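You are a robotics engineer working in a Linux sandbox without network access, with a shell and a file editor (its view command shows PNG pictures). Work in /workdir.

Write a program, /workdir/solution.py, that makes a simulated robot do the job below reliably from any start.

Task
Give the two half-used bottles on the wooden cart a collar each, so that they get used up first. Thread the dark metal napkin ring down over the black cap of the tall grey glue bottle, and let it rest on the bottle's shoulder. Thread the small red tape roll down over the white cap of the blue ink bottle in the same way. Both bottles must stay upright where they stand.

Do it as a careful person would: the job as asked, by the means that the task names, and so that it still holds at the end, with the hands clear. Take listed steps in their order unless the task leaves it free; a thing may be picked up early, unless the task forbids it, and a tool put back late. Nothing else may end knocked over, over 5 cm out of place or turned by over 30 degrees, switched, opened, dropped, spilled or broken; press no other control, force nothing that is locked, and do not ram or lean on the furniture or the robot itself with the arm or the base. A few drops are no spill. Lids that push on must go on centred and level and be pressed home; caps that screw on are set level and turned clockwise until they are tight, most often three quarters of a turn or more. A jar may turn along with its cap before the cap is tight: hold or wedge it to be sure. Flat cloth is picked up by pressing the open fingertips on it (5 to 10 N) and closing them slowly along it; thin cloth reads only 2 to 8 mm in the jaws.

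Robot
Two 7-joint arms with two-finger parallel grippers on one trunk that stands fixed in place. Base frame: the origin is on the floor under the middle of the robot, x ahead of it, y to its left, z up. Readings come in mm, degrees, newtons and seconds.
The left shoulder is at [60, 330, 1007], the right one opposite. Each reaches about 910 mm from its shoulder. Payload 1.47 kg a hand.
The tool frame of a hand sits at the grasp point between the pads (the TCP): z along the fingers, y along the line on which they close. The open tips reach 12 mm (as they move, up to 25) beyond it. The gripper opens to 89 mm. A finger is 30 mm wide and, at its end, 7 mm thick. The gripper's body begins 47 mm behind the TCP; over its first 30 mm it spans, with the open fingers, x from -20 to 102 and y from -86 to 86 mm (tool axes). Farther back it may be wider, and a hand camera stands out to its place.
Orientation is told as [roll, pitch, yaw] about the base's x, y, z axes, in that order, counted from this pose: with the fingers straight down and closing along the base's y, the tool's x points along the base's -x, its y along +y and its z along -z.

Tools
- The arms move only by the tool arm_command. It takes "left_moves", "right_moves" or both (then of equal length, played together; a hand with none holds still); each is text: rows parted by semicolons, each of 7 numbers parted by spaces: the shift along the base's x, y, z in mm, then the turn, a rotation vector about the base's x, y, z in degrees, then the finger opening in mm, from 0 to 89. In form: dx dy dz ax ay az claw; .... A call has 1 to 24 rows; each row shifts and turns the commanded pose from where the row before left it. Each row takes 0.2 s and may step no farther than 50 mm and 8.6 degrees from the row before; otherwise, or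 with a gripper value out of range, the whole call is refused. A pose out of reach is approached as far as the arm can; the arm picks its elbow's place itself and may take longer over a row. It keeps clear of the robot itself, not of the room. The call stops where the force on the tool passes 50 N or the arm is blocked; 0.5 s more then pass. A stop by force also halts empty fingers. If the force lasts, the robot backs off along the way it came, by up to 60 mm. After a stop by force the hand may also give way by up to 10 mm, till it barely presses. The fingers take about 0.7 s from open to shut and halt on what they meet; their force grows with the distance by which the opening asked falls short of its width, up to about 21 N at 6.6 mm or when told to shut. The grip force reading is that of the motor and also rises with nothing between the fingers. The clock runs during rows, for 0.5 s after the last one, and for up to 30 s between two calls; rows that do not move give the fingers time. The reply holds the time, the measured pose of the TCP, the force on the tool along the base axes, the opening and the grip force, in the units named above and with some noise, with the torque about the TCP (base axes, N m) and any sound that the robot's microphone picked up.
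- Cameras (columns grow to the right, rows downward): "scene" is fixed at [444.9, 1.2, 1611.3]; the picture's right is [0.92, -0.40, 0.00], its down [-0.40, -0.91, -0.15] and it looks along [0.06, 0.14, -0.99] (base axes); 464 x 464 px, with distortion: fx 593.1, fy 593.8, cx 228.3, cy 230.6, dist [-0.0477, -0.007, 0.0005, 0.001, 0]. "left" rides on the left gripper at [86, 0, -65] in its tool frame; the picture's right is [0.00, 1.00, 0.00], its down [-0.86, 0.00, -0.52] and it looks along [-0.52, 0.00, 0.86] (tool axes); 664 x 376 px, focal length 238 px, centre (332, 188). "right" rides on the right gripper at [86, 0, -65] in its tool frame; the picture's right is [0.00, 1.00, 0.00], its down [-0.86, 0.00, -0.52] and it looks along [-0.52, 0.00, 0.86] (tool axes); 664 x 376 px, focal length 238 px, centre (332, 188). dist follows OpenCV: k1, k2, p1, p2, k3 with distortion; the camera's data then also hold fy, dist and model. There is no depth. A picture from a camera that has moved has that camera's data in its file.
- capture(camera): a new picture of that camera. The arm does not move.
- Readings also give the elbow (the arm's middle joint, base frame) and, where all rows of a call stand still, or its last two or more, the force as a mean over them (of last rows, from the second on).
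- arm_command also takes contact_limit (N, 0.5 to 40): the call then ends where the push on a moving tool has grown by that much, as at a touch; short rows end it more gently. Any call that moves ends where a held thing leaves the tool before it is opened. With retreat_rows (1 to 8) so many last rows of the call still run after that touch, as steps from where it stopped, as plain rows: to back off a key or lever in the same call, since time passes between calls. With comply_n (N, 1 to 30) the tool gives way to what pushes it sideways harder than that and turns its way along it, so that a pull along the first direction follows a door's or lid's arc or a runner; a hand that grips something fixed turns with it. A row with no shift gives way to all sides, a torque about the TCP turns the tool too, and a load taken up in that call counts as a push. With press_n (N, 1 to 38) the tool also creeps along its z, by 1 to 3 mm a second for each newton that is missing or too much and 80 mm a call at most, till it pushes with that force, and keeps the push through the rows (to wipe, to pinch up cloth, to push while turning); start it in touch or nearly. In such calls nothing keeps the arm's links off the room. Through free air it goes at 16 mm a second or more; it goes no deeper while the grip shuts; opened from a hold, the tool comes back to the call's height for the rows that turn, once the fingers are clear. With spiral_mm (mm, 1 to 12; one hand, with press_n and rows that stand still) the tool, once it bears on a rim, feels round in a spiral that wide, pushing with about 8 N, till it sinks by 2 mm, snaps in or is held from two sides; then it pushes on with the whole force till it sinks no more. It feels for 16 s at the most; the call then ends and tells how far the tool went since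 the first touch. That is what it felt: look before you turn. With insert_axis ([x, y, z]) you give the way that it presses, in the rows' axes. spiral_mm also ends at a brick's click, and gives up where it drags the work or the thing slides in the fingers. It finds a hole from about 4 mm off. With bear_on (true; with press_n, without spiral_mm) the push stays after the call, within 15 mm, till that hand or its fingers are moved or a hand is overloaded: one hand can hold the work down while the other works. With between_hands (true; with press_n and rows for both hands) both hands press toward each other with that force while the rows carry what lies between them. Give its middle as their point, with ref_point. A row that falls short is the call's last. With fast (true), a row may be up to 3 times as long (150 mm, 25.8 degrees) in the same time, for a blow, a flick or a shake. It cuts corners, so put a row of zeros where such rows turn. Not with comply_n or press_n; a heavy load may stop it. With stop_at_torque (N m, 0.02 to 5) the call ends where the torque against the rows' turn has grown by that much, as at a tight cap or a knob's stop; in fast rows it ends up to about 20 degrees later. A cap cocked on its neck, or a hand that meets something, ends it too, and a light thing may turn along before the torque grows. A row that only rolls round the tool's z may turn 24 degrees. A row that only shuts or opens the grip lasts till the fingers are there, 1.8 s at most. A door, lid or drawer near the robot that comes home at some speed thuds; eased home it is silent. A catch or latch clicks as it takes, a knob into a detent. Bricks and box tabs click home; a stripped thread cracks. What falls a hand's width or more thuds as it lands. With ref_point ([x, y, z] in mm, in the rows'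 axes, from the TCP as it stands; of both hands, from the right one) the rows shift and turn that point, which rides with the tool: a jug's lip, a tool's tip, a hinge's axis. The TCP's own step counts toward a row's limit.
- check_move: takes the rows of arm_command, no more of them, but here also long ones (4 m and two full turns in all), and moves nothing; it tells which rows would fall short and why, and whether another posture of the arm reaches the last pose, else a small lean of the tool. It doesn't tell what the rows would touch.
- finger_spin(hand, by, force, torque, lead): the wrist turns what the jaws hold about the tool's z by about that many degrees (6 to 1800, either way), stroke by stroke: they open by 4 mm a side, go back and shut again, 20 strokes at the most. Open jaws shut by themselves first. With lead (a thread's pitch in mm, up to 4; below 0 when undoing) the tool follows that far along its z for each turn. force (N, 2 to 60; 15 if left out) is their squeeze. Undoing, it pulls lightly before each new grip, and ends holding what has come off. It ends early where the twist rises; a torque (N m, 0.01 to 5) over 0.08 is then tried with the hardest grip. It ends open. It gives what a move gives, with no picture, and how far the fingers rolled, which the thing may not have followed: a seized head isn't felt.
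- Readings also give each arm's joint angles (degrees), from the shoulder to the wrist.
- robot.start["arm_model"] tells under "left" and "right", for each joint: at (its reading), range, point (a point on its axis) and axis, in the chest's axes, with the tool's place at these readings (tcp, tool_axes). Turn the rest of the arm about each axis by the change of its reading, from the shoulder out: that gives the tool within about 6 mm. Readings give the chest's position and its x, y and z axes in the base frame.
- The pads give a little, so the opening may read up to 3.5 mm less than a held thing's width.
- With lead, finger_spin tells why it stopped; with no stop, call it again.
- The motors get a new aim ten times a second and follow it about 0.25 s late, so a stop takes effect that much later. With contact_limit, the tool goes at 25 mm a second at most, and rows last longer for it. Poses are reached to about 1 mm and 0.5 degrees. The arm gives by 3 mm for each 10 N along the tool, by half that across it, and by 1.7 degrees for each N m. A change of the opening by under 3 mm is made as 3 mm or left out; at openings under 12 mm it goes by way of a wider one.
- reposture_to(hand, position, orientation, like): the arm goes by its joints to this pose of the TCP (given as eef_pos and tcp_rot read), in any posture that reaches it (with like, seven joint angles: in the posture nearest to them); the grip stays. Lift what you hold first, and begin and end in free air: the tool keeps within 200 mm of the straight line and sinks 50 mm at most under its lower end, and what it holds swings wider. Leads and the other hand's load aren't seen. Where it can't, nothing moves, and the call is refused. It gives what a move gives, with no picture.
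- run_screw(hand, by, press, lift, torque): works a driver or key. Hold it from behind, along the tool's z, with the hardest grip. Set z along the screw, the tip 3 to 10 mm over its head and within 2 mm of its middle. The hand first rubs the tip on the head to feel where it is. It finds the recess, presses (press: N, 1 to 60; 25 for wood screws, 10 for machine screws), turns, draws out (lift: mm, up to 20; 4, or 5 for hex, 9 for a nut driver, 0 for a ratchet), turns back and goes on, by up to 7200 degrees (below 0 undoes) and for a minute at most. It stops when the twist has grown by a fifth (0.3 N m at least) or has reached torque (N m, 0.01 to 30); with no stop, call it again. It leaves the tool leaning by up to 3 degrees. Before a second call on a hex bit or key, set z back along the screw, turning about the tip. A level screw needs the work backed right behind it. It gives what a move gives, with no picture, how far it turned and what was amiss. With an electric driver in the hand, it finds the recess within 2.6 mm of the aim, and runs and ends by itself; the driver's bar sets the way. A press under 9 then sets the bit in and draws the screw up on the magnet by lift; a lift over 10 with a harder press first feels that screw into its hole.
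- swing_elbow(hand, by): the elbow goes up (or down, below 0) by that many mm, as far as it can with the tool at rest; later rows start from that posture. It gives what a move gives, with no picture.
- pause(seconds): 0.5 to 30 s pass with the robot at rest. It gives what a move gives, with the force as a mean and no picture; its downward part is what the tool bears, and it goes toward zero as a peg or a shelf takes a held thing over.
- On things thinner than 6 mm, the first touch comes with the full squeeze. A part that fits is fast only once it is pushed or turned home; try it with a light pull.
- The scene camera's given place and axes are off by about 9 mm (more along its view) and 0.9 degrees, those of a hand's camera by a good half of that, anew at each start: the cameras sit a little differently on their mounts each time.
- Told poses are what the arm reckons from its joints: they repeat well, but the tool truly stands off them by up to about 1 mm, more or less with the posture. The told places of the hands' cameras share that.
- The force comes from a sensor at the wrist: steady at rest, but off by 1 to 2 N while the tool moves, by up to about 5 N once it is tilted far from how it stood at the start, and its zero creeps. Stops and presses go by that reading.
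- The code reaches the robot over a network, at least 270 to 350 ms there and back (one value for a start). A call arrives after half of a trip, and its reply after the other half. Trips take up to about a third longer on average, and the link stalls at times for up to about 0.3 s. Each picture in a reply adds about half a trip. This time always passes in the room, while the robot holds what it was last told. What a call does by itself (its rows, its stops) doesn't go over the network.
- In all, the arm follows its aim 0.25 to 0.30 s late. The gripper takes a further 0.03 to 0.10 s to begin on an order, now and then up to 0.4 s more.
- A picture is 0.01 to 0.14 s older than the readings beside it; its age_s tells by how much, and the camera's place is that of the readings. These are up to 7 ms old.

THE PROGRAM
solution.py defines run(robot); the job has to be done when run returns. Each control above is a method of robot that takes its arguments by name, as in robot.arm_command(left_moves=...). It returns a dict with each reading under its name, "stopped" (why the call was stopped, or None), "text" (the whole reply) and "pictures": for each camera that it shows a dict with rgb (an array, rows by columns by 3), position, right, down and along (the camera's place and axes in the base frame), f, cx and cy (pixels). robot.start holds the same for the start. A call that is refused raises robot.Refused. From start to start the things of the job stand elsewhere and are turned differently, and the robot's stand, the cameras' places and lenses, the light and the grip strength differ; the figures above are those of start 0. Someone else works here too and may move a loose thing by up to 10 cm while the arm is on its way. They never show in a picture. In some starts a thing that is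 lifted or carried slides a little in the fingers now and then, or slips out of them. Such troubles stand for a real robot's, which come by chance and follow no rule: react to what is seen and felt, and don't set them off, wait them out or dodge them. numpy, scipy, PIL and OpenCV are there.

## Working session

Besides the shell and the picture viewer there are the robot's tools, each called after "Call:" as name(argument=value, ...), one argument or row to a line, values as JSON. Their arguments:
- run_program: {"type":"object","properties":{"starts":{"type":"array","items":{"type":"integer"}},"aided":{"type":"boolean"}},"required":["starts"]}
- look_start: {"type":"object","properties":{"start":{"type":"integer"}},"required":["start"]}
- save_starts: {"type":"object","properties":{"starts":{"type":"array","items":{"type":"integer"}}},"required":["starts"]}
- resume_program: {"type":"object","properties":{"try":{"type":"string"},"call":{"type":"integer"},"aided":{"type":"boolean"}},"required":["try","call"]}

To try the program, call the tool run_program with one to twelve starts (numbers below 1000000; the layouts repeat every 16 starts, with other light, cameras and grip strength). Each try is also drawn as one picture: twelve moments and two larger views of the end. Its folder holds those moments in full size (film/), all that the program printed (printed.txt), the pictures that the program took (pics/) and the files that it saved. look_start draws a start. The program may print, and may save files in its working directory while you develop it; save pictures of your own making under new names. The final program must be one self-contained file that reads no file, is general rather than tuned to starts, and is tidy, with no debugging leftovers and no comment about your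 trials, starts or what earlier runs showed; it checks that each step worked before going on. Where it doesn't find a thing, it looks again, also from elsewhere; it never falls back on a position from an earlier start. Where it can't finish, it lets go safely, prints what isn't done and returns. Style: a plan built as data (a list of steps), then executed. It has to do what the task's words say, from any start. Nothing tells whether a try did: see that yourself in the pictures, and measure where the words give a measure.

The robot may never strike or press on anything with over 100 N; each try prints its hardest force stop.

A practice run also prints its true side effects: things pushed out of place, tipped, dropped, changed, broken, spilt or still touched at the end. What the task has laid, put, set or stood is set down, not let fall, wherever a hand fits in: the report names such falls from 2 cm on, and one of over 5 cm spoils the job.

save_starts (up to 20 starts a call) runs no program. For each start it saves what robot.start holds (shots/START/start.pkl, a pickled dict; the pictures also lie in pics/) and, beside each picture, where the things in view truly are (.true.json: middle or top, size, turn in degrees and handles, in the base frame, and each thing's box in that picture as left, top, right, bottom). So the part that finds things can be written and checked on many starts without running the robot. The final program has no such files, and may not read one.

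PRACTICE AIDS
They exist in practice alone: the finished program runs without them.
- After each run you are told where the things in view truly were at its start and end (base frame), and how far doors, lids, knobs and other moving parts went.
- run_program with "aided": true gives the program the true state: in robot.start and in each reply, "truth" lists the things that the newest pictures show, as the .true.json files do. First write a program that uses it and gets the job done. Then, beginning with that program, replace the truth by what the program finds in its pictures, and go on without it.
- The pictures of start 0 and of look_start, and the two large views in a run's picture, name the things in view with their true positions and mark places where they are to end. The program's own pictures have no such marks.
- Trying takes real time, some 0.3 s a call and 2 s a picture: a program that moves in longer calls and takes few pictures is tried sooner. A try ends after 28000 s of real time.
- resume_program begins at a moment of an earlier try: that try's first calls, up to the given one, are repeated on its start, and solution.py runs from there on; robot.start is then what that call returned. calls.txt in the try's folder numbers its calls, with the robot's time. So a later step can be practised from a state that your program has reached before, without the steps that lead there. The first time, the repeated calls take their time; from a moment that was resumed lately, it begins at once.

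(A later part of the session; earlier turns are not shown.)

Call:
run_program(
  starts=[8000,8001,8002,8003,8004,8005,8006,8007,8008,8009,8010,8011],
)

```text
start 8000: the program ran to its end; ended at 111 s after 63 calls; force stops 0; side effects: none; picture: runs/038_start8000/film.png
truly, at the start (base frame, mm): napkin ring middle [533.0, 117.0, 739.0], turned -58.0 degrees; glue bottle middle [611.0, 37.0, 792.0], turned -18.0 degrees; paper tape roll middle [598.0, 129.0, 737.0], turned -105.0 degrees; ink bottle middle [674.0, 132.0, 777.0], turned -91.0 degrees; card box lid middle [785.0, -145.0, 911.0], turned -90.0 degrees; gift card middle [785.0, -190.0, 930.0], turned -100.0 degrees; card box middle [785.0, -145.0, 828.0], turned -90.0 degrees; flat gift bag middle [574.0, -322.0, 754.0], turned -84.0 degrees; flat gift bag middle [570.0, -322.0, 747.0], turned -95.0 degrees; flat gift bag middle [571.0, -317.0, 740.0], turned -92.0 degrees; flat gift bag middle [572.0, -321.0, 733.0], turned -84.0 degrees; small keepsake box lid middle [820.0, 150.0, 945.0], turned -90.0 degrees; envelope middle [602.0, -233.0, 661.0], turned -178.0 degrees; magazine middle [601.0, -227.0, 653.0], turned -177.0 degrees; booklet middle [613.0, 66.0, 653.0], turned -177.0 degrees; small keepsake box middle [820.0, 150.0, 907.0], turned -90.0 degrees
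truly, at the end (base frame, mm): napkin ring middle [610.0, 37.0, 836.0], turned -58.0 degrees; glue bottle middle [611.0, 37.0, 792.0], turned -18.0 degrees; paper tape roll middle [674.0, 131.0, 812.0], turned -95.0 degrees; ink bottle middle [674.0, 132.0, 777.0], turned -91.0 degrees; flat gift bag middle [574.0, -322.0, 754.0], turned -84.0 degrees; flat gift bag middle [570.0, -322.0, 747.0], turned -95.0 degrees; flat gift bag middle [571.0, -317.0, 740.0], turned -92.0 degrees; flat gift bag middle [572.0, -321.0, 733.0], turned -84.0 degrees; gift card middle [785.0, -190.0, 930.0], turned -100.0 degrees
truly, parts that move: cart pull out tray slides from 0 (shut) to 260 (open) mm: 0 at the start, 0 to 0 on the way, 0 at the end

start 8001: the program ran to its end; ended at 146 s after 73 calls; force stops 0; side effects: none; picture: runs/038_start8001/film.png
truly, at the start (base frame, mm): napkin ring middle [734.0, -104.0, 739.0], turned 120.0 degrees; glue bottle middle [669.0, 71.0, 792.0], turned -85.0 degrees; paper tape roll middle [703.0, 147.0, 737.0], turned -160.0 degrees; ink bottle middle [651.0, -88.0, 777.0], turned -175.0 degrees; flat gift bag middle [674.0, -372.0, 754.0], turned -84.0 degrees; flat gift bag middle [670.0, -372.0, 747.0], turned -95.0 degrees; flat gift bag middle [671.0, -367.0, 740.0], turned -92.0 degrees; flat gift bag middle [672.0, -371.0, 733.0], turned -84.0 degrees
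truly, at the end (base frame, mm): napkin ring middle [669.0, 71.0, 836.0], turned 115.0 degrees; glue bottle middle [669.0, 71.0, 792.0], turned -85.0 degrees; paper tape roll middle [651.0, -90.0, 812.0], turned -160.0 degrees; ink bottle middle [651.0, -88.0, 777.0], turned -175.0 degrees; flat gift bag middle [674.0, -372.0, 754.0], turned -84.0 degrees; flat gift bag middle [670.0, -372.0, 747.0], turned -95.0 degrees; flat gift bag middle [671.0, -367.0, 740.0], turned -92.0 degrees; flat gift bag middle [672.0, -371.0, 733.0], turned -84.0 degrees
thread the napkin ring onto the glue bottle: Setback: the napkin ring is not in sight

start 8002: the program ran to its end; ended at 118 s after 61 calls; force stops 0; side effects: none; picture: runs/038_start8002/film.png
truly, at the start (base frame, mm): napkin ring middle [704.0, 111.0, 739.0], turned 111.0 degrees; glue bottle middle [670.0, -58.0, 792.0], turned -71.0 degrees; paper tape roll middle [556.0, 98.0, 737.0], turned -9.0 degrees; ink bottle middle [568.0, 12.0, 777.0], turned -27.0 degrees; flat gift bag middle [624.0, -322.0, 754.0], turned -84.0 degrees; flat gift bag middle [620.0, -322.0, 747.0], turned -95.0 degrees; flat gift bag middle [621.0, -317.0, 740.0], turned -92.0 degrees; flat gift bag middle [622.0, -321.0, 733.0], turned -84.0 degrees; gift card middle [835.0, -190.0, 930.0], turned -100.0 degrees; card box lid middle [835.0, -145.0, 911.0], turned -90.0 degrees
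truly, at the end (base frame, mm): napkin ring middle [670.0, -59.0, 836.0], turned 110.0 degrees; glue bottle middle [670.0, -58.0, 792.0], turned -71.0 degrees; paper tape roll middle [568.0, 12.0, 812.0], turned -10.0 degrees; ink bottle middle [568.0, 12.0, 777.0], turned -27.0 degrees; flat gift bag middle [624.0, -322.0, 754.0], turned -84.0 degrees; flat gift bag middle [620.0, -322.0, 747.0], turned -95.0 degrees; flat gift bag middle [621.0, -317.0, 740.0], turned -92.0 degrees; flat gift bag middle [622.0, -321.0, 733.0], turned -84.0 degrees
truly, parts that move: cart pull out tray slides from 0 (shut) to 260 (open) mm: 0 at the start, 0 to 0 on the way, 0 at the end

start 8003: the program ran to its end; ended at 123 s after 64 calls; force stops 0; side effects: none; picture: runs/038_start8003/film.png
truly, at the start (base frame, mm): napkin ring middle [664.0, -109.0, 739.0], turned 9.0 degrees; glue bottle middle [723.0, 48.0, 792.0], turned -49.0 degrees; paper tape roll middle [717.0, 186.0, 737.0], turned -168.0 degrees; ink bottle middle [723.0, -163.0, 777.0], turned -98.0 degrees
truly, at the end (base frame, mm): napkin ring middle [724.0, 47.0, 836.0], turned 19.0 degrees; glue bottle middle [723.0, 48.0, 792.0], turned -49.0 degrees; paper tape roll middle [723.0, -163.0, 812.0], turned 173.0 degrees; ink bottle middle [723.0, -163.0, 777.0], turned -98.0 degrees; flat gift bag middle [674.0, -372.0, 754.0], turned -84.0 degrees; flat gift bag middle [670.0, -372.0, 747.0], turned -95.0 degrees; flat gift bag middle [671.0, -367.0, 740.0], turned -92.0 degrees; flat gift bag middle [672.0, -371.0, 733.0], turned -84.0 degrees
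truly, parts that move: cart pull out tray slides from 0 (shut) to 260 (open) mm: 0 at the start, 0 to 0 on the way, 0 at the end

start 8004: the program ran to its end; ended at 123 s after 67 calls; force stops 0; side effects: none; picture: runs/038_start8004/film.png
truly, at the start (base frame, mm): napkin ring middle [594.0, 86.0, 739.0], turned 28.0 degrees; glue bottle middle [532.0, 161.0, 792.0], turned 107.0 degrees; paper tape roll middle [516.0, -30.0, 737.0], turned -4.0 degrees; ink bottle middle [670.0, -130.0, 777.0], turned -130.0 degrees; card box lid middle [785.0, -195.0, 911.0], turned -90.0 degrees; gift card middle [785.0, -240.0, 930.0], turned -100.0 degrees; flat gift bag middle [574.0, -372.0, 754.0], turned -84.0 degrees; flat gift bag middle [570.0, -372.0, 747.0], turned -95.0 degrees; flat gift bag middle [571.0, -367.0, 740.0], turned -92.0 degrees; flat gift bag middle [572.0, -371.0, 733.0], turned -84.0 degrees; card box middle [785.0, -195.0, 828.0], turned -90.0 degrees; envelope middle [602.0, -283.0, 661.0], turned -178.0 degrees; small keepsake box lid middle [820.0, 100.0, 945.0], turned -90.0 degrees; magazine middle [601.0, -277.0, 653.0], turned -177.0 degrees; booklet middle [607.0, -282.0, 647.0], turned -178.0 degrees; small keepsake box middle [820.0, 100.0, 907.0], turned -90.0 degrees
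truly, at the end (base frame, mm): napkin ring middle [532.0, 160.0, 836.0], turned 28.0 degrees; glue bottle middle [532.0, 161.0, 792.0], turned 107.0 degrees; paper tape roll middle [669.0, -130.0, 812.0], turned -3.0 degrees; ink bottle middle [670.0, -130.0, 777.0], turned -130.0 degrees; flat gift bag middle [574.0, -372.0, 754.0], turned -84.0 degrees; flat gift bag middle [570.0, -372.0, 747.0], turned -95.0 degrees; flat gift bag middle [571.0, -367.0, 740.0], turned -92.0 degrees; flat gift bag middle [572.0, -371.0, 733.0], turned -84.0 degrees; gift card middle [785.0, -240.0, 930.0], turned -100.0 degrees; card box lid middle [785.0, -195.0, 911.0], turned -90.0 degrees; envelope middle [602.0, -283.0, 661.0], turned -178.0 degrees
truly, parts that move: cart pull out tray slides from 0 (shut) to 260 (open) mm: 0 at the start, 0 to 0 on the way, 0 at the end

start 8005: the program ran to its end; ended at 165 s after 77 calls; force stops 0; side effects: none; picture: runs/038_start8005/film.png
truly, at the start (base frame, mm): napkin ring middle [746.0, -139.0, 739.0], turned -118.0 degrees; glue bottle middle [701.0, 70.0, 792.0], turned 75.0 degrees; paper tape roll middle [708.0, -38.0, 737.0], turned -3.0 degrees; ink bottle middle [561.0, 124.0, 777.0], turned 54.0 degrees; card box lid middle [835.0, -245.0, 911.0], turned -90.0 degrees; gift card middle [835.0, -290.0, 930.0], turned -100.0 degrees; flat gift bag middle [624.0, -422.0, 754.0], turned -84.0 degrees; flat gift bag middle [620.0, -422.0, 747.0], turned -95.0 degrees
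truly, at the end (base frame, mm): napkin ring middle [701.0, 70.0, 836.0], turned -120.0 degrees; glue bottle middle [701.0, 70.0, 792.0], turned 75.0 degrees; paper tape roll middle [561.0, 123.0, 812.0], turned -4.0 degrees; ink bottle middle [561.0, 124.0, 777.0], turned 54.0 degrees; flat gift bag middle [624.0, -422.0, 754.0], turned -84.0 degrees; flat gift bag middle [620.0, -422.0, 747.0], turned -95.0 degrees; flat gift bag middle [621.0, -417.0, 740.0], turned -92.0 degrees; flat gift bag middle [622.0, -421.0, 733.0], turned -84.0 degrees

start 8006: the program ran to its end; ended at 128 s after 64 calls; force stops 0; side effects: none; picture: runs/038_start8006/film.png
truly, at the start (base frame, mm): napkin ring middle [680.0, 42.0, 739.0], turned -146.0 degrees; glue bottle middle [607.0, -4.0, 792.0], turned 103.0 degrees; paper tape roll middle [621.0, 234.0, 737.0], turned -59.0 degrees; ink bottle middle [743.0, -35.0, 777.0], turned 29.0 degrees
truly, at the end (base frame, mm): napkin ring middle [607.0, -4.0, 836.0], turned -146.0 degrees; glue bottle middle [607.0, -4.0, 792.0], turned 103.0 degrees; paper tape roll middle [743.0, -36.0, 812.0], turned -59.0 degrees; ink bottle middle [743.0, -35.0, 777.0], turned 29.0 degrees; flat gift bag middle [624.0, -322.0, 754.0], turned -84.0 degrees; flat gift bag middle [620.0, -322.0, 747.0], turned -95.0 degrees; flat gift bag middle [621.0, -317.0, 740.0], turned -92.0 degrees; flat gift bag middle [622.0, -321.0, 733.0], turned -84.0 degrees

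start 8007: the program ran to its end; ended at 126 s after 64 calls; force stops 0; side effects: none; picture: runs/038_start8007/film.png
truly, at the start (base frame, mm): napkin ring middle [555.0, -94.0, 739.0], turned -106.0 degrees; glue bottle middle [658.0, 84.0, 792.0], turned 106.0 degrees; paper tape roll middle [554.0, 120.0, 737.0], turned -84.0 degrees; ink bottle middle [730.0, -64.0, 777.0], turned -67.0 degrees; flat gift bag middle [624.0, -322.0, 754.0], turned -84.0 degrees; flat gift bag middle [620.0, -322.0, 747.0], turned -95.0 degrees; flat gift bag middle [621.0, -317.0, 740.0], turned -92.0 degrees; flat gift bag middle [622.0, -321.0, 733.0], turned -84.0 degrees; gift card middle [835.0, -190.0, 930.0], turned -100.0 degrees; card box lid middle [835.0, -145.0, 911.0], turned -90.0 degrees; small keepsake box lid middle [870.0, 150.0, 945.0], turned -90.0 degrees; booklet middle [663.0, 66.0, 653.0], turned -177.0 degrees
truly, at the end (base frame, mm): napkin ring middle [658.0, 84.0, 836.0], turned -107.0 degrees; glue bottle middle [658.0, 84.0, 792.0], turned 106.0 degrees; paper tape roll middle [730.0, -64.0, 812.0], turned -84.0 degrees; ink bottle middle [730.0, -64.0, 777.0], turned -67.0 degrees; flat gift bag middle [624.0, -322.0, 754.0], turned -84.0 degrees; flat gift bag middle [620.0, -322.0, 747.0], turned -95.0 degrees; flat gift bag middle [621.0, -317.0, 740.0], turned -92.0 degrees; flat gift bag middle [622.0, -321.0, 733.0], turned -84.0 degrees
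truly, parts that move: cart pull out tray slides from 0 (shut) to 260 (open) mm: 0 at the start, 0 to 0 on the way, 0 at the end

start 8008: the program ran to its end; ended at 136 s after 67 calls; force stops 0; side effects: none; picture: runs/038_start8008/film.png
truly, at the start (base frame, mm): napkin ring middle [654.0, -142.0, 739.0], turned -21.0 degrees; glue bottle middle [547.0, 41.0, 792.0], turned -178.0 degrees; paper tape roll middle [612.0, 42.0, 737.0], turned 143.0 degrees; ink bottle middle [694.0, 189.0, 777.0], turned 21.0 degrees; flat gift bag middle [624.0, -372.0, 754.0], turned -84.0 degrees; flat gift bag middle [620.0, -372.0, 747.0], turned -95.0 degrees; flat gift bag middle [621.0, -367.0, 740.0], turned -92.0 degrees; flat gift bag middle [622.0, -371.0, 733.0], turned -84.0 degrees; card box lid middle [835.0, -195.0, 911.0], turned -90.0 degrees; gift card middle [835.0, -240.0, 930.0], turned -100.0 degrees; envelope middle [652.0, -283.0, 661.0], turned -178.0 degrees; magazine middle [651.0, -277.0, 653.0], turned -177.0 degrees
truly, at the end (base frame, mm): napkin ring middle [547.0, 41.0, 836.0], turned -13.0 degrees; glue bottle middle [547.0, 41.0, 792.0], turned -178.0 degrees; paper tape roll middle [694.0, 189.0, 812.0], turned -47.0 degrees; ink bottle middle [694.0, 189.0, 777.0], turned 21.0 degrees; flat gift bag middle [624.0, -372.0, 754.0], turned -84.0 degrees; flat gift bag middle [620.0, -372.0, 747.0], turned -95.0 degrees; flat gift bag middle [621.0, -367.0, 740.0], turned -92.0 degrees; flat gift bag middle [622.0, -371.0, 733.0], turned -84.0 degrees
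truly, parts that move: cart pull out tray slides from 0 (shut) to 260 (open) mm: 0 at the start, 0 to 0 on the way, 0 at the end

start 8009: the program ran to its end; ended at 126 s after 65 calls; force stops 0; side effects: none; picture: runs/038_start8009/film.png
truly, at the start (base frame, mm): napkin ring middle [742.0, 38.0, 739.0], turned -15.0 degrees; glue bottle middle [755.0, 163.0, 792.0], turned 145.0 degrees; paper tape roll middle [610.0, 180.0, 737.0], turned 170.0 degrees; ink bottle middle [776.0, -177.0, 777.0], turned 179.0 degrees
truly, at the end (base frame, mm): napkin ring middle [755.0, 163.0, 836.0], turned -5.0 degrees; glue bottle middle [755.0, 163.0, 792.0], turned 145.0 degrees; paper tape roll middle [775.0, -177.0, 812.0], turned 148.0 degrees; ink bottle middle [776.0, -177.0, 777.0], turned 179.0 degrees; flat gift bag middle [674.0, -372.0, 754.0], turned -84.0 degrees; flat gift bag middle [670.0, -372.0, 747.0], turned -95.0 degrees; flat gift bag middle [671.0, -367.0, 740.0], turned -92.0 degrees; flat gift bag middle [672.0, -371.0, 733.0], turned -84.0 degrees
truly, parts that move: cart pull out tray slides from 0 (shut) to 260 (open) mm: 0 at the start, 0 to 0 on the way, 0 at the end

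start 8010: the program ran to its end; ended at 114 s after 60 calls; force stops 0; side effects: none; picture: runs/038_start8010/film.png
truly, at the start (base frame, mm): napkin ring middle [624.0, 14.0, 739.0], turned 9.0 degrees; glue bottle middle [520.0, 129.0, 792.0], turned 114.0 degrees; paper tape roll middle [590.0, 234.0, 737.0], turned 112.0 degrees; ink bottle middle [505.0, 15.0, 777.0], turned 130.0 degrees; card box lid middle [785.0, -145.0, 911.0], turned -90.0 degrees; gift card middle [785.0, -190.0, 930.0], turned -100.0 degrees; flat gift bag middle [574.0, -322.0, 754.0], turned -84.0 degrees
truly, at the end (base frame, mm): napkin ring middle [520.0, 128.0, 836.0], turned 9.0 degrees; glue bottle middle [520.0, 129.0, 792.0], turned 114.0 degrees; paper tape roll middle [504.0, 15.0, 812.0], turned 112.0 degrees; ink bottle middle [505.0, 15.0, 777.0], turned 130.0 degrees; flat gift bag middle [574.0, -322.0, 754.0], turned -84.0 degrees; flat gift bag middle [570.0, -322.0, 747.0], turned -95.0 degrees; flat gift bag middle [571.0, -317.0, 740.0], turned -92.0 degrees; flat gift bag middle [572.0, -321.0, 733.0], turned -84.0 degrees; gift card middle [785.0, -190.0, 930.0], turned -100.0 degrees
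truly, parts that move: cart pull out tray slides from 0 (shut) to 260 (open) mm: 0 at the start, 0 to 0 on the way, 0 at the end

start 8011: the program ran to its end; ended at 116 s after 60 calls; force stops 0; side effects: none; picture: runs/038_start8011/film.png
truly, at the start (base frame, mm): napkin ring middle [729.0, -58.0, 739.0], turned 87.0 degrees; glue bottle middle [650.0, 142.0, 792.0], turned 9.0 degrees; paper tape roll middle [561.0, 6.0, 737.0], turned -33.0 degrees; ink bottle middle [625.0, -4.0, 777.0], turned 169.0 degrees; flat gift bag middle [624.0, -372.0, 754.0], turned -84.0 degrees; card box lid middle [835.0, -195.0, 911.0], turned -90.0 degrees; gift card middle [835.0, -240.0, 930.0], turned -100.0 degrees; flat gift bag middle [620.0, -372.0, 747.0], turned -95.0 degrees; flat gift bag middle [621.0, -367.0, 740.0], turned -92.0 degrees; flat gift bag middle [622.0, -371.0, 733.0], turned -84.0 degrees
truly, at the end (base frame, mm): napkin ring middle [649.0, 141.0, 836.0], turned 91.0 degrees; glue bottle middle [650.0, 142.0, 792.0], turned 9.0 degrees; paper tape roll middle [624.0, -4.0, 812.0], turned -32.0 degrees; ink bottle middle [625.0, -4.0, 777.0], turned 169.0 degrees; flat gift bag middle [624.0, -372.0, 754.0], turned -84.0 degrees; flat gift bag middle [620.0, -372.0, 747.0], turned -95.0 degrees; flat gift bag middle [621.0, -367.0, 740.0], turned -92.0 degrees; flat gift bag middle [622.0, -371.0, 733.0], turned -84.0 degrees
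truly, parts that move: cart pull out tray slides from 0 (shut) to 260 (open) mm: 0 at the start, 0 to 0 on the way, 0 at the end
```

Call:
run_program(
  starts=[8012,8013,8014,8015,8016,8017,8018,8019,8020,8021,8022,8023],
)

```text
start 8012: the program ran to its end; ended at 135 s after 70 calls; force stops 0; side effects: none; picture: runs/039_start8012/film.png
truly, at the start (base frame, mm): napkin ring middle [658.0, -128.0, 739.0], turned -13.0 degrees; glue bottle middle [508.0, -81.0, 792.0], turned 118.0 degrees; paper tape roll middle [511.0, 178.0, 737.0], turned -147.0 degrees; ink bottle middle [493.0, 51.0, 777.0], turned -122.0 degrees; flat gift bag middle [574.0, -372.0, 754.0], turned -84.0 degrees; flat gift bag middle [570.0, -372.0, 747.0], turned -95.0 degrees; flat gift bag middle [571.0, -367.0, 740.0], turned -92.0 degrees; flat gift bag middle [572.0, -371.0, 733.0], turned -84.0 degrees; card box lid middle [785.0, -195.0, 911.0], turned -90.0 degrees; gift card middle [785.0, -240.0, 930.0], turned -100.0 degrees; small keepsake box lid middle [820.0, 100.0, 945.0], turned -90.0 degrees; envelope middle [602.0, -283.0, 661.0], turned -178.0 degrees; magazine middle [601.0, -277.0, 653.0], turned -177.0 degrees; small keepsake box middle [820.0, 100.0, 907.0], turned -90.0 degrees; card box middle [785.0, -195.0, 828.0], turned -90.0 degrees; booklet middle [607.0, -282.0, 647.0], turned -178.0 degrees
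truly, at the end (base frame, mm): napkin ring middle [509.0, -82.0, 836.0], turned -13.0 degrees; glue bottle middle [508.0, -81.0, 792.0], turned 118.0 degrees; paper tape roll middle [492.0, 51.0, 812.0], turned -148.0 degrees; ink bottle middle [493.0, 51.0, 777.0], turned -122.0 degrees; flat gift bag middle [574.0, -372.0, 754.0], turned -84.0 degrees; flat gift bag middle [570.0, -372.0, 747.0], turned -95.0 degrees; flat gift bag middle [571.0, -367.0, 740.0], turned -92.0 degrees; flat gift bag middle [572.0, -371.0, 733.0], turned -84.0 degrees; gift card middle [785.0, -240.0, 930.0], turned -100.0 degrees; card box lid middle [785.0, -195.0, 911.0], turned -90.0 degrees
truly, parts that move: cart pull out tray slides from 0 (shut) to 260 (open) mm: 0 at the start, 0 to 0 on the way, 0 at the end

start 8013: the program ran to its end; ended at 120 s after 61 calls; force stops 0; side effects: none; picture: runs/039_start8013/film.png
truly, at the start (base frame, mm): napkin ring middle [585.0, -160.0, 739.0], turned 78.0 degrees; glue bottle middle [661.0, -169.0, 792.0], turned 27.0 degrees; paper tape roll middle [572.0, -9.0, 737.0], turned 87.0 degrees; ink bottle middle [665.0, -6.0, 777.0], turned -111.0 degrees; small keepsake box lid middle [870.0, 100.0, 945.0], turned -90.0 degrees; small keepsake box middle [870.0, 100.0, 907.0], turned -90.0 degrees
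truly, at the end (base frame, mm): napkin ring middle [661.0, -170.0, 836.0], turned 78.0 degrees; glue bottle middle [661.0, -169.0, 792.0], turned 27.0 degrees; paper tape roll middle [666.0, -6.0, 812.0], turned 87.0 degrees; ink bottle middle [665.0, -6.0, 777.0], turned -111.0 degrees; flat gift bag middle [624.0, -372.0, 754.0], turned -84.0 degrees; flat gift bag middle [620.0, -372.0, 747.0], turned -95.0 degrees; flat gift bag middle [621.0, -367.0, 740.0], turned -92.0 degrees; flat gift bag middle [622.0, -371.0, 733.0], turned -84.0 degrees
truly, parts that move: cart pull out tray slides from 0 (shut) to 260 (open) mm: 0 at the start, 0 to 0 on the way, 0 at the end

start 8014: the program ran to its end; ended at 143 s after 72 calls; force stops 0; side effects: none; picture: runs/039_start8014/film.png
truly, at the start (base frame, mm): napkin ring middle [671.0, -24.0, 739.0], turned -141.0 degrees; glue bottle middle [741.0, -96.0, 792.0], turned -26.0 degrees; paper tape roll middle [622.0, 57.0, 737.0], turned -65.0 degrees; ink bottle middle [711.0, 190.0, 777.0], turned 134.0 degrees; flat gift bag middle [674.0, -322.0, 754.0], turned -84.0 degrees; flat gift bag middle [670.0, -322.0, 747.0], turned -95.0 degrees; flat gift bag middle [671.0, -317.0, 740.0], turned -92.0 degrees
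truly, at the end (base frame, mm): napkin ring middle [741.0, -97.0, 836.0], turned -140.0 degrees; glue bottle middle [741.0, -96.0, 792.0], turned -26.0 degrees; paper tape roll middle [711.0, 189.0, 812.0], turned -64.0 degrees; ink bottle middle [711.0, 190.0, 777.0], turned 134.0 degrees; flat gift bag middle [674.0, -322.0, 754.0], turned -84.0 degrees; flat gift bag middle [670.0, -322.0, 747.0], turned -95.0 degrees; flat gift bag middle [671.0, -317.0, 740.0], turned -92.0 degrees; flat gift bag middle [672.0, -321.0, 733.0], turned -84.0 degrees
truly, parts that move: cart pull out tray slides from 0 (shut) to 260 (open) mm: 0 at the start, 0 to 0 on the way, 0 at the end
thread the napkin ring onto the glue bottle: Setback: things no longer stand as they did

start 8015: the program ran to its end; ended at 145 s after 71 calls; force stops 0; side effects: none; picture: runs/039_start8015/film.png
truly, at the start (base frame, mm): napkin ring middle [617.0, -159.0, 739.0], turned 145.0 degrees; glue bottle middle [629.0, -88.0, 792.0], turned 0.0 degrees; paper tape roll middle [643.0, -13.0, 737.0], turned 89.0 degrees; ink bottle middle [527.0, 25.0, 777.0], turned 3.0 degrees; card box lid middle [785.0, -195.0, 911.0], turned -90.0 degrees; gift card middle [785.0, -240.0, 930.0], turned -100.0 degrees; flat gift bag middle [574.0, -372.0, 754.0], turned -84.0 degrees; flat gift bag middle [570.0, -372.0, 747.0], turned -95.0 degrees; flat gift bag middle [571.0, -367.0, 740.0], turned -92.0 degrees; small keepsake box lid middle [820.0, 100.0, 945.0], turned -90.0 degrees; flat gift bag middle [572.0, -371.0, 733.0], turned -84.0 degrees; small keepsake box middle [820.0, 100.0, 907.0], turned -90.0 degrees; card box middle [785.0, -195.0, 828.0],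 turned -90.0 degrees
truly, at the end (base frame, mm): napkin ring middle [630.0, -89.0, 836.0], turned 147.0 degrees; glue bottle middle [629.0, -88.0, 792.0], turned 0.0 degrees; paper tape roll middle [528.0, 25.0, 812.0], turned 89.0 degrees; ink bottle middle [527.0, 25.0, 777.0], turned 3.0 degrees; flat gift bag middle [574.0, -372.0, 754.0], turned -84.0 degrees; flat gift bag middle [570.0, -372.0, 747.0], turned -95.0 degrees; flat gift bag middle [571.0, -367.0, 740.0], turned -92.0 degrees; flat gift bag middle [572.0, -371.0, 733.0], turned -84.0 degrees; gift card middle [785.0, -240.0, 930.0], turned -100.0 degrees; card box lid middle [785.0, -195.0, 911.0], turned -90.0 degrees
truly, parts that move: cart pull out tray slides from 0 (shut) to 260 (open) mm: 0 at the start, 0 to 0 on the way, 0 at the end
thread the napkin ring onto the glue bottle: Setback: the napkin ring is not in sight

start 8016: the program ran to its end; ended at 130 s after 71 calls; force stops 0; side effects: none; picture: runs/039_start8016/film.png
truly, at the start (base frame, mm): napkin ring middle [533.0, 117.0, 739.0], turned -58.0 degrees; glue bottle middle [611.0, 37.0, 792.0], turned -18.0 degrees; paper tape roll middle [598.0, 129.0, 737.0], turned -105.0 degrees; ink bottle middle [674.0, 132.0, 777.0], turned -91.0 degrees; card box lid middle [785.0, -145.0, 911.0], turned -90.0 degrees; gift card middle [785.0, -190.0, 930.0], turned -100.0 degrees; flat gift bag middle [574.0, -322.0, 754.0], turned -84.0 degrees; flat gift bag middle [570.0, -322.0, 747.0], turned -95.0 degrees; flat gift bag middle [571.0, -317.0, 740.0], turned -92.0 degrees; flat gift bag middle [572.0, -321.0, 733.0], turned -84.0 degrees; card box middle [785.0, -145.0, 828.0],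 turned -90.0 degrees; envelope middle [602.0, -233.0, 661.0], turned -178.0 degrees; booklet middle [607.0, -232.0, 647.0], turned -178.0 degrees; cart pull out tray middle [690.0, -180.0, 635.0], slid to 0.0 (shut 0.0, open 260.0); small keepsake box lid middle [820.0, 150.0, 945.0], turned -90.0 degrees
truly, at the end (base frame, mm): napkin ring middle [612.0, 36.0, 836.0], turned -58.0 degrees; glue bottle middle [611.0, 37.0, 792.0], turned -18.0 degrees; paper tape roll middle [674.0, 132.0, 812.0], turned -95.0 degrees; ink bottle middle [674.0, 132.0, 777.0], turned -91.0 degrees; flat gift bag middle [574.0, -322.0, 754.0], turned -84.0 degrees; flat gift bag middle [570.0, -322.0, 747.0], turned -95.0 degrees; flat gift bag middle [571.0, -317.0, 740.0], turned -92.0 degrees; flat gift bag middle [572.0, -321.0, 733.0], turned -84.0 degrees; gift card middle [785.0, -190.0, 930.0], turned -100.0 degrees
truly, parts that move: cart pull out tray slides from 0 (shut) to 260 (open) mm: 0 at the start, 0 to 0 on the way, 0 at the end

start 8017: the program ran to its end; ended at 133 s after 65 calls; force stops 0; side effects: none; picture: runs/039_start8017/film.png
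truly, at the start (base frame, mm): napkin ring middle [734.0, -104.0, 739.0], turned 120.0 degrees; glue bottle middle [669.0, 71.0, 792.0], turned -85.0 degrees; paper tape roll middle [703.0, 147.0, 737.0], turned -160.0 degrees; ink bottle middle [651.0, -88.0, 777.0], turned -175.0 degrees
truly, at the end (base frame, mm): napkin ring middle [669.0, 71.0, 836.0], turned 180.0 degrees; glue bottle middle [669.0, 71.0, 792.0], turned -85.0 degrees; paper tape roll middle [651.0, -88.0, 812.0], turned -160.0 degrees; ink bottle middle [651.0, -88.0, 777.0], turned -175.0 degrees; flat gift bag middle [674.0, -372.0, 754.0], turned -84.0 degrees; flat gift bag middle [670.0, -372.0, 747.0], turned -95.0 degrees; flat gift bag middle [671.0, -367.0, 740.0], turned -92.0 degrees; flat gift bag middle [672.0, -371.0, 733.0], turned -84.0 degrees

start 8018: the program ran to its end; ended at 141 s after 68 calls; force stops 0; side effects: none; picture: runs/039_start8018/film.png
truly, at the start (base frame, mm): napkin ring middle [704.0, 111.0, 739.0], turned 111.0 degrees; glue bottle middle [670.0, -58.0, 792.0], turned -71.0 degrees; paper tape roll middle [556.0, 98.0, 737.0], turned -9.0 degrees; ink bottle middle [568.0, 12.0, 777.0], turned -27.0 degrees; flat gift bag middle [624.0, -322.0, 754.0], turned -84.0 degrees; flat gift bag middle [620.0, -322.0, 747.0], turned -95.0 degrees; flat gift bag middle [621.0, -317.0, 740.0], turned -92.0 degrees; flat gift bag middle [622.0, -321.0, 733.0], turned -84.0 degrees; gift card middle [835.0, -190.0, 930.0], turned -100.0 degrees; card box lid middle [835.0, -145.0, 911.0], turned -90.0 degrees; envelope middle [652.0, -233.0, 661.0], turned -178.0 degrees; magazine middle [651.0, -227.0, 653.0], turned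 -177.0 degrees; booklet middle [657.0, -232.0, 647.0], turned -178.0 degrees
truly, at the end (base frame, mm): napkin ring middle [670.0, -58.0, 836.0], turned 108.0 degrees; glue bottle middle [670.0, -58.0, 792.0], turned -71.0 degrees; paper tape roll middle [568.0, 12.0, 812.0], turned -9.0 degrees; ink bottle middle [568.0, 12.0, 777.0], turned -27.0 degrees; flat gift bag middle [624.0, -322.0, 754.0], turned -84.0 degrees; flat gift bag middle [620.0, -322.0, 747.0], turned -95.0 degrees; flat gift bag middle [621.0, -317.0, 740.0], turned -92.0 degrees; flat gift bag middle [622.0, -321.0, 733.0], turned -84.0 degrees
truly, parts that move: cart pull out tray slides from 0 (shut) to 260 (open) mm: 0 at the start, 0 to 0 on the way, 0 at the end
thread the napkin ring onto the glue bottle: Setback: things no longer stand as they did

start 8019: the program ran to its end; ended at 221 s after 109 calls; force stops 0; side effects: none; picture: runs/039_start8019/film.png
truly, at the start (base frame, mm): napkin ring middle [664.0, -109.0, 739.0], turned 9.0 degrees; glue bottle middle [723.0, 48.0, 792.0], turned -49.0 degrees; paper tape roll middle [717.0, 186.0, 737.0], turned -168.0 degrees; ink bottle middle [723.0, -163.0, 777.0], turned -98.0 degrees; flat gift bag middle [674.0, -372.0, 754.0], turned -84.0 degrees; flat gift bag middle [670.0, -372.0, 747.0], turned -95.0 degrees; flat gift bag middle [671.0, -367.0, 740.0], turned -92.0 degrees; flat gift bag middle [672.0, -371.0, 733.0], turned -84.0 degrees
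truly, at the end (base frame, mm): napkin ring middle [723.0, 48.0, 836.0], turned 63.0 degrees; glue bottle middle [723.0, 48.0, 792.0], turned -49.0 degrees; paper tape roll middle [722.0, -163.0, 812.0], turned 173.0 degrees; ink bottle middle [723.0, -163.0, 777.0], turned -98.0 degrees; flat gift bag middle [674.0, -372.0, 754.0], turned -84.0 degrees; flat gift bag middle [670.0, -372.0, 747.0], turned -95.0 degrees; flat gift bag middle [671.0, -367.0, 740.0], turned -92.0 degrees; flat gift bag middle [672.0, -371.0, 733.0], turned -84.0 degrees
truly, parts that move: cart pull out tray slides from 0 (shut) to 260 (open) mm: 0 at the start, 0 to 0 on the way, 0 at the end
thread the napkin ring onto the glue bottle: Setback: things no longer stand as they did
thread the napkin ring onto the glue bottle: Setback: stopped in row 7 (left hand): the held thing left the tool; the commanded pose is now the measured one
the napkin ring has slipped out of the fingers
thread the napkin ring onto the glue bottle: Setback: stopped in row 8 (left hand): the held thing left the tool; the commanded pose is now the measured one
the napkin ring has slipped out of the fingers

start 8020: the program ran to its end; ended at 118 s after 64 calls; force stops 0; side effects: none; picture: runs/039_start8020/film.png
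truly, at the start (base frame, mm): napkin ring middle [594.0, 86.0, 739.0], turned 28.0 degrees; glue bottle middle [532.0, 161.0, 792.0], turned 107.0 degrees; paper tape roll middle [516.0, -30.0, 737.0], turned -4.0 degrees; ink bottle middle [670.0, -130.0, 777.0], turned -130.0 degrees; gift card middle [785.0, -240.0, 930.0], turned -100.0 degrees; card box lid middle [785.0, -195.0, 911.0], turned -90.0 degrees; flat gift bag middle [574.0, -372.0, 754.0], turned -84.0 degrees; flat gift bag middle [570.0, -372.0, 747.0], turned -95.0 degrees; flat gift bag middle [571.0, -367.0, 740.0], turned -92.0 degrees; small keepsake box lid middle [820.0, 100.0, 945.0], turned -90.0 degrees; flat gift bag middle [572.0, -371.0, 733.0], turned -84.0 degrees; small keepsake box middle [820.0, 100.0, 907.0], turned -90.0 degrees; card box middle [785.0, -195.0, 828.0], turned -90.0 degrees; keepsake box lid middle [815.0, 100.0, 836.0], turned -90.0 degrees
truly, at the end (base frame, mm): napkin ring middle [533.0, 161.0, 836.0], turned 28.0 degrees; glue bottle middle [532.0, 161.0, 792.0], turned 107.0 degrees; paper tape roll middle [670.0, -129.0, 812.0], turned -3.0 degrees; ink bottle middle [670.0, -130.0, 777.0], turned -130.0 degrees; flat gift bag middle [574.0, -372.0, 754.0], turned -84.0 degrees; flat gift bag middle [570.0, -372.0, 747.0], turned -95.0 degrees; flat gift bag middle [571.0, -367.0, 740.0], turned -92.0 degrees; flat gift bag middle [572.0, -371.0, 733.0], turned -84.0 degrees; gift card middle [785.0, -240.0, 930.0], turned -100.0 degrees; card box lid middle [785.0, -195.0, 911.0], turned -90.0 degrees
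truly, parts that move: cart pull out tray slides from 0 (shut) to 260 (open) mm: 0 at the start, 0 to 0 on the way, 0 at the end

start 8021: the program ran to its end; ended at 145 s after 72 calls; force stops 0; side effects: none; picture: runs/039_start8021/film.png
truly, at the start (base frame, mm): napkin ring middle [746.0, -139.0, 739.0], turned -118.0 degrees; glue bottle middle [701.0, 70.0, 792.0], turned 75.0 degrees; paper tape roll middle [708.0, -38.0, 737.0], turned -3.0 degrees; ink bottle middle [561.0, 124.0, 777.0], turned 54.0 degrees; flat gift bag middle [624.0, -422.0, 754.0], turned -84.0 degrees; flat gift bag middle [620.0, -422.0, 747.0], turned -95.0 degrees; flat gift bag middle [621.0, -417.0, 740.0], turned -92.0 degrees; card box lid middle [835.0, -245.0, 911.0], turned -90.0 degrees; flat gift bag middle [622.0, -421.0, 733.0], turned -84.0 degrees
truly, at the end (base frame, mm): napkin ring middle [701.0, 70.0, 836.0], turned -86.0 degrees; glue bottle middle [701.0, 70.0, 792.0], turned 75.0 degrees; paper tape roll middle [560.0, 123.0, 812.0], turned -3.0 degrees; ink bottle middle [561.0, 124.0, 777.0], turned 54.0 degrees; flat gift bag middle [624.0, -422.0, 754.0], turned -84.0 degrees; flat gift bag middle [620.0, -422.0, 747.0], turned -95.0 degrees; flat gift bag middle [621.0, -417.0, 740.0], turned -92.0 degrees; flat gift bag middle [622.0, -421.0, 733.0], turned -84.0 degrees
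thread the napkin ring onto the glue bottle: Setback: things no longer stand as they did

start 8022: the program ran to its end; ended at 129 s after 65 calls; force stops 0; side effects: none; picture: runs/039_start8022/film.png
truly, at the start (base frame, mm): napkin ring middle [680.0, 42.0, 739.0], turned -146.0 degrees; glue bottle middle [607.0, -4.0, 792.0], turned 103.0 degrees; paper tape roll middle [621.0, 234.0, 737.0], turned -59.0 degrees; ink bottle middle [743.0, -35.0, 777.0], turned 29.0 degrees; flat gift bag middle [624.0, -322.0, 754.0], turned -84.0 degrees; flat gift bag middle [620.0, -322.0, 747.0], turned -95.0 degrees; flat gift bag middle [621.0, -317.0, 740.0], turned -92.0 degrees; flat gift bag middle [622.0, -321.0, 733.0], turned -84.0 degrees; gift card middle [835.0, -190.0, 930.0], turned -100.0 degrees; card box lid middle [835.0, -145.0, 911.0], turned -90.0 degrees
truly, at the end (base frame, mm): napkin ring middle [607.0, -4.0, 836.0], turned -146.0 degrees; glue bottle middle [607.0, -4.0, 792.0], turned 103.0 degrees; paper tape roll middle [744.0, -35.0, 812.0], turned -48.0 degrees; ink bottle middle [743.0, -35.0, 777.0], turned 29.0 degrees; flat gift bag middle [624.0, -322.0, 754.0], turned -84.0 degrees; flat gift bag middle [620.0, -322.0, 747.0], turned -95.0 degrees; flat gift bag middle [621.0, -317.0, 740.0], turned -92.0 degrees; flat gift bag middle [622.0, -321.0, 733.0], turned -84.0 degrees
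truly, parts that move: cart pull out tray slides from 0 (shut) to 260 (open) mm: 0 at the start, 0 to 0 on the way, 0 at the end

start 8023: the program ran to its end; ended at 141 s after 72 calls; force stops 0; side effects: none; picture: runs/039_start8023/film.png
truly, at the start (base frame, mm): napkin ring middle [555.0, -94.0, 739.0], turned -106.0 degrees; glue bottle middle [658.0, 84.0, 792.0], turned 106.0 degrees; paper tape roll middle [554.0, 120.0, 737.0], turned -84.0 degrees; ink bottle middle [730.0, -64.0, 777.0], turned -67.0 degrees; flat gift bag middle [624.0, -322.0, 754.0], turned -84.0 degrees; flat gift bag middle [620.0, -322.0, 747.0], turned -95.0 degrees; flat gift bag middle [621.0, -317.0, 740.0], turned -92.0 degrees; flat gift bag middle [622.0, -321.0, 733.0], turned -84.0 degrees; small keepsake box lid middle [870.0, 150.0, 945.0], turned -90.0 degrees; small keepsake box middle [870.0, 150.0, 907.0], turned -90.0 degrees; gift card middle [835.0, -190.0, 930.0], turned -100.0 degrees; keepsake box lid middle [865.0, 150.0, 836.0], turned -90.0 degrees; card box lid middle [835.0, -145.0, 911.0], turned -90.0 degrees; booklet middle [663.0, 66.0, 653.0], turned -177.0 degrees
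truly, at the end (base frame, mm): napkin ring middle [658.0, 84.0, 836.0], turned -116.0 degrees; glue bottle middle [658.0, 84.0, 792.0], turned 106.0 degrees; paper tape roll middle [730.0, -65.0, 812.0], turned -83.0 degrees; ink bottle middle [730.0, -64.0, 777.0], turned -67.0 degrees; flat gift bag middle [624.0, -322.0, 754.0], turned -84.0 degrees; flat gift bag middle [620.0, -322.0, 747.0], turned -95.0 degrees; flat gift bag middle [621.0, -317.0, 740.0], turned -92.0 degrees; flat gift bag middle [622.0, -321.0, 733.0], turned -84.0 degrees
truly, parts that move: cart pull out tray slides from 0 (shut) to 260 (open) mm: 0 at the start, 0 to 0 on the way, 0 at the end
thread the napkin ring onto the glue bottle: Setback: the napkin ring is not in sight
```

View /workdir/runs/038_start8001/film.png

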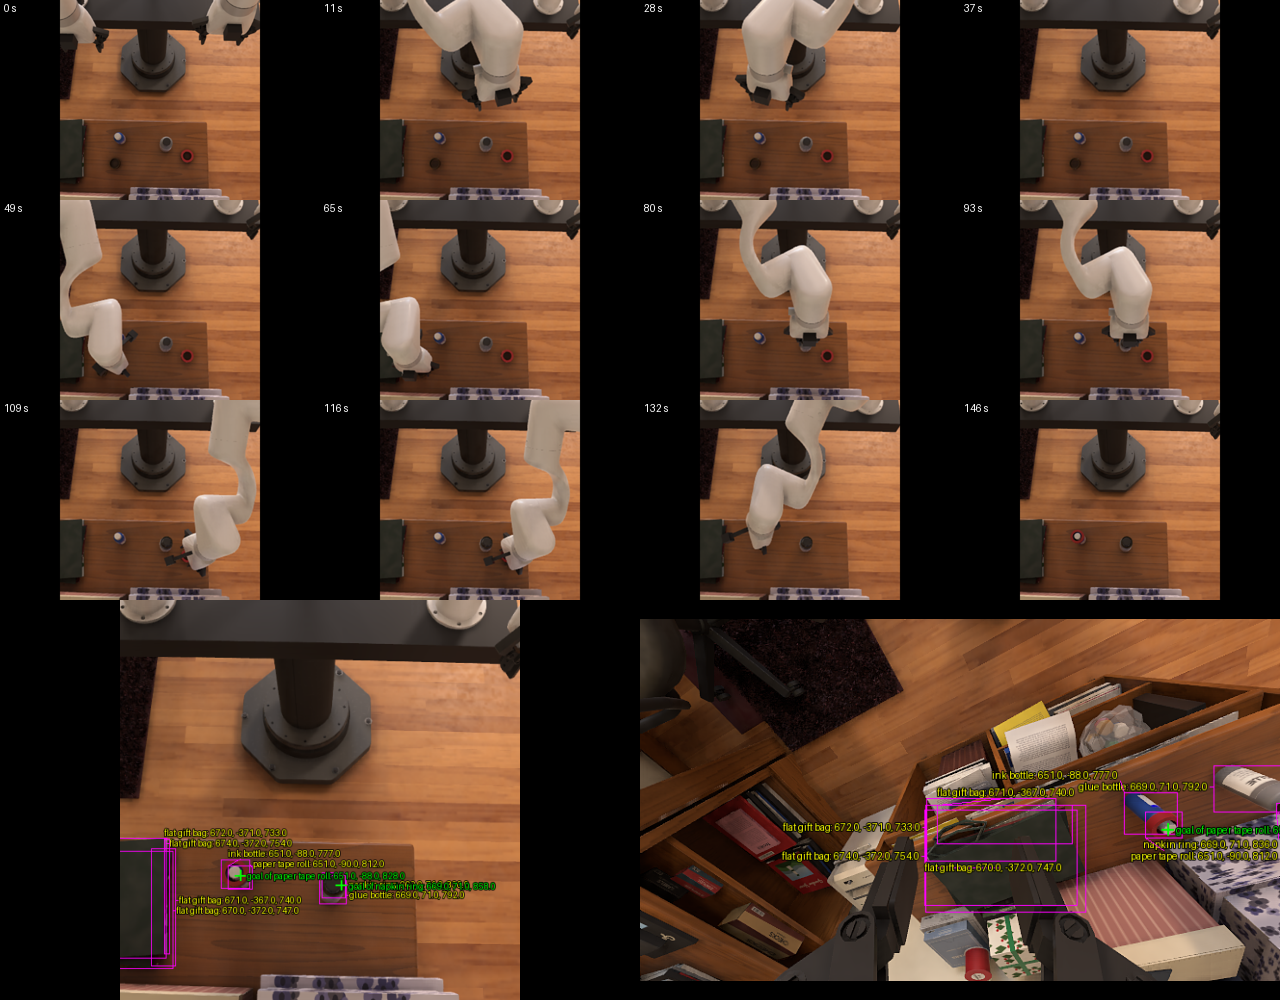

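```bash
cd /workdir && md5sum solution.py runs/038_start8000/solution.py runs/039_start8023/solution.py && cp solution.py solution_final_candidate.py && grep -l "Setback" runs/03[89]_*/printed.txt | wc -l && grep -c "slipped" runs/03[89]_*/printed.txt | grep -v ":0"; grep -l "NOT DONE\|Error" runs/03[89]_*/printed.txt
```

```text
287879bf425133f0111c91f64dc079d3  solution.py
287879bf425133f0111c91f64dc079d3  runs/038_start8000/solution.py
287879bf425133f0111c91f64dc079d3  runs/039_start8023/solution.py
7
runs/039_start8019/printed.txt:2
```

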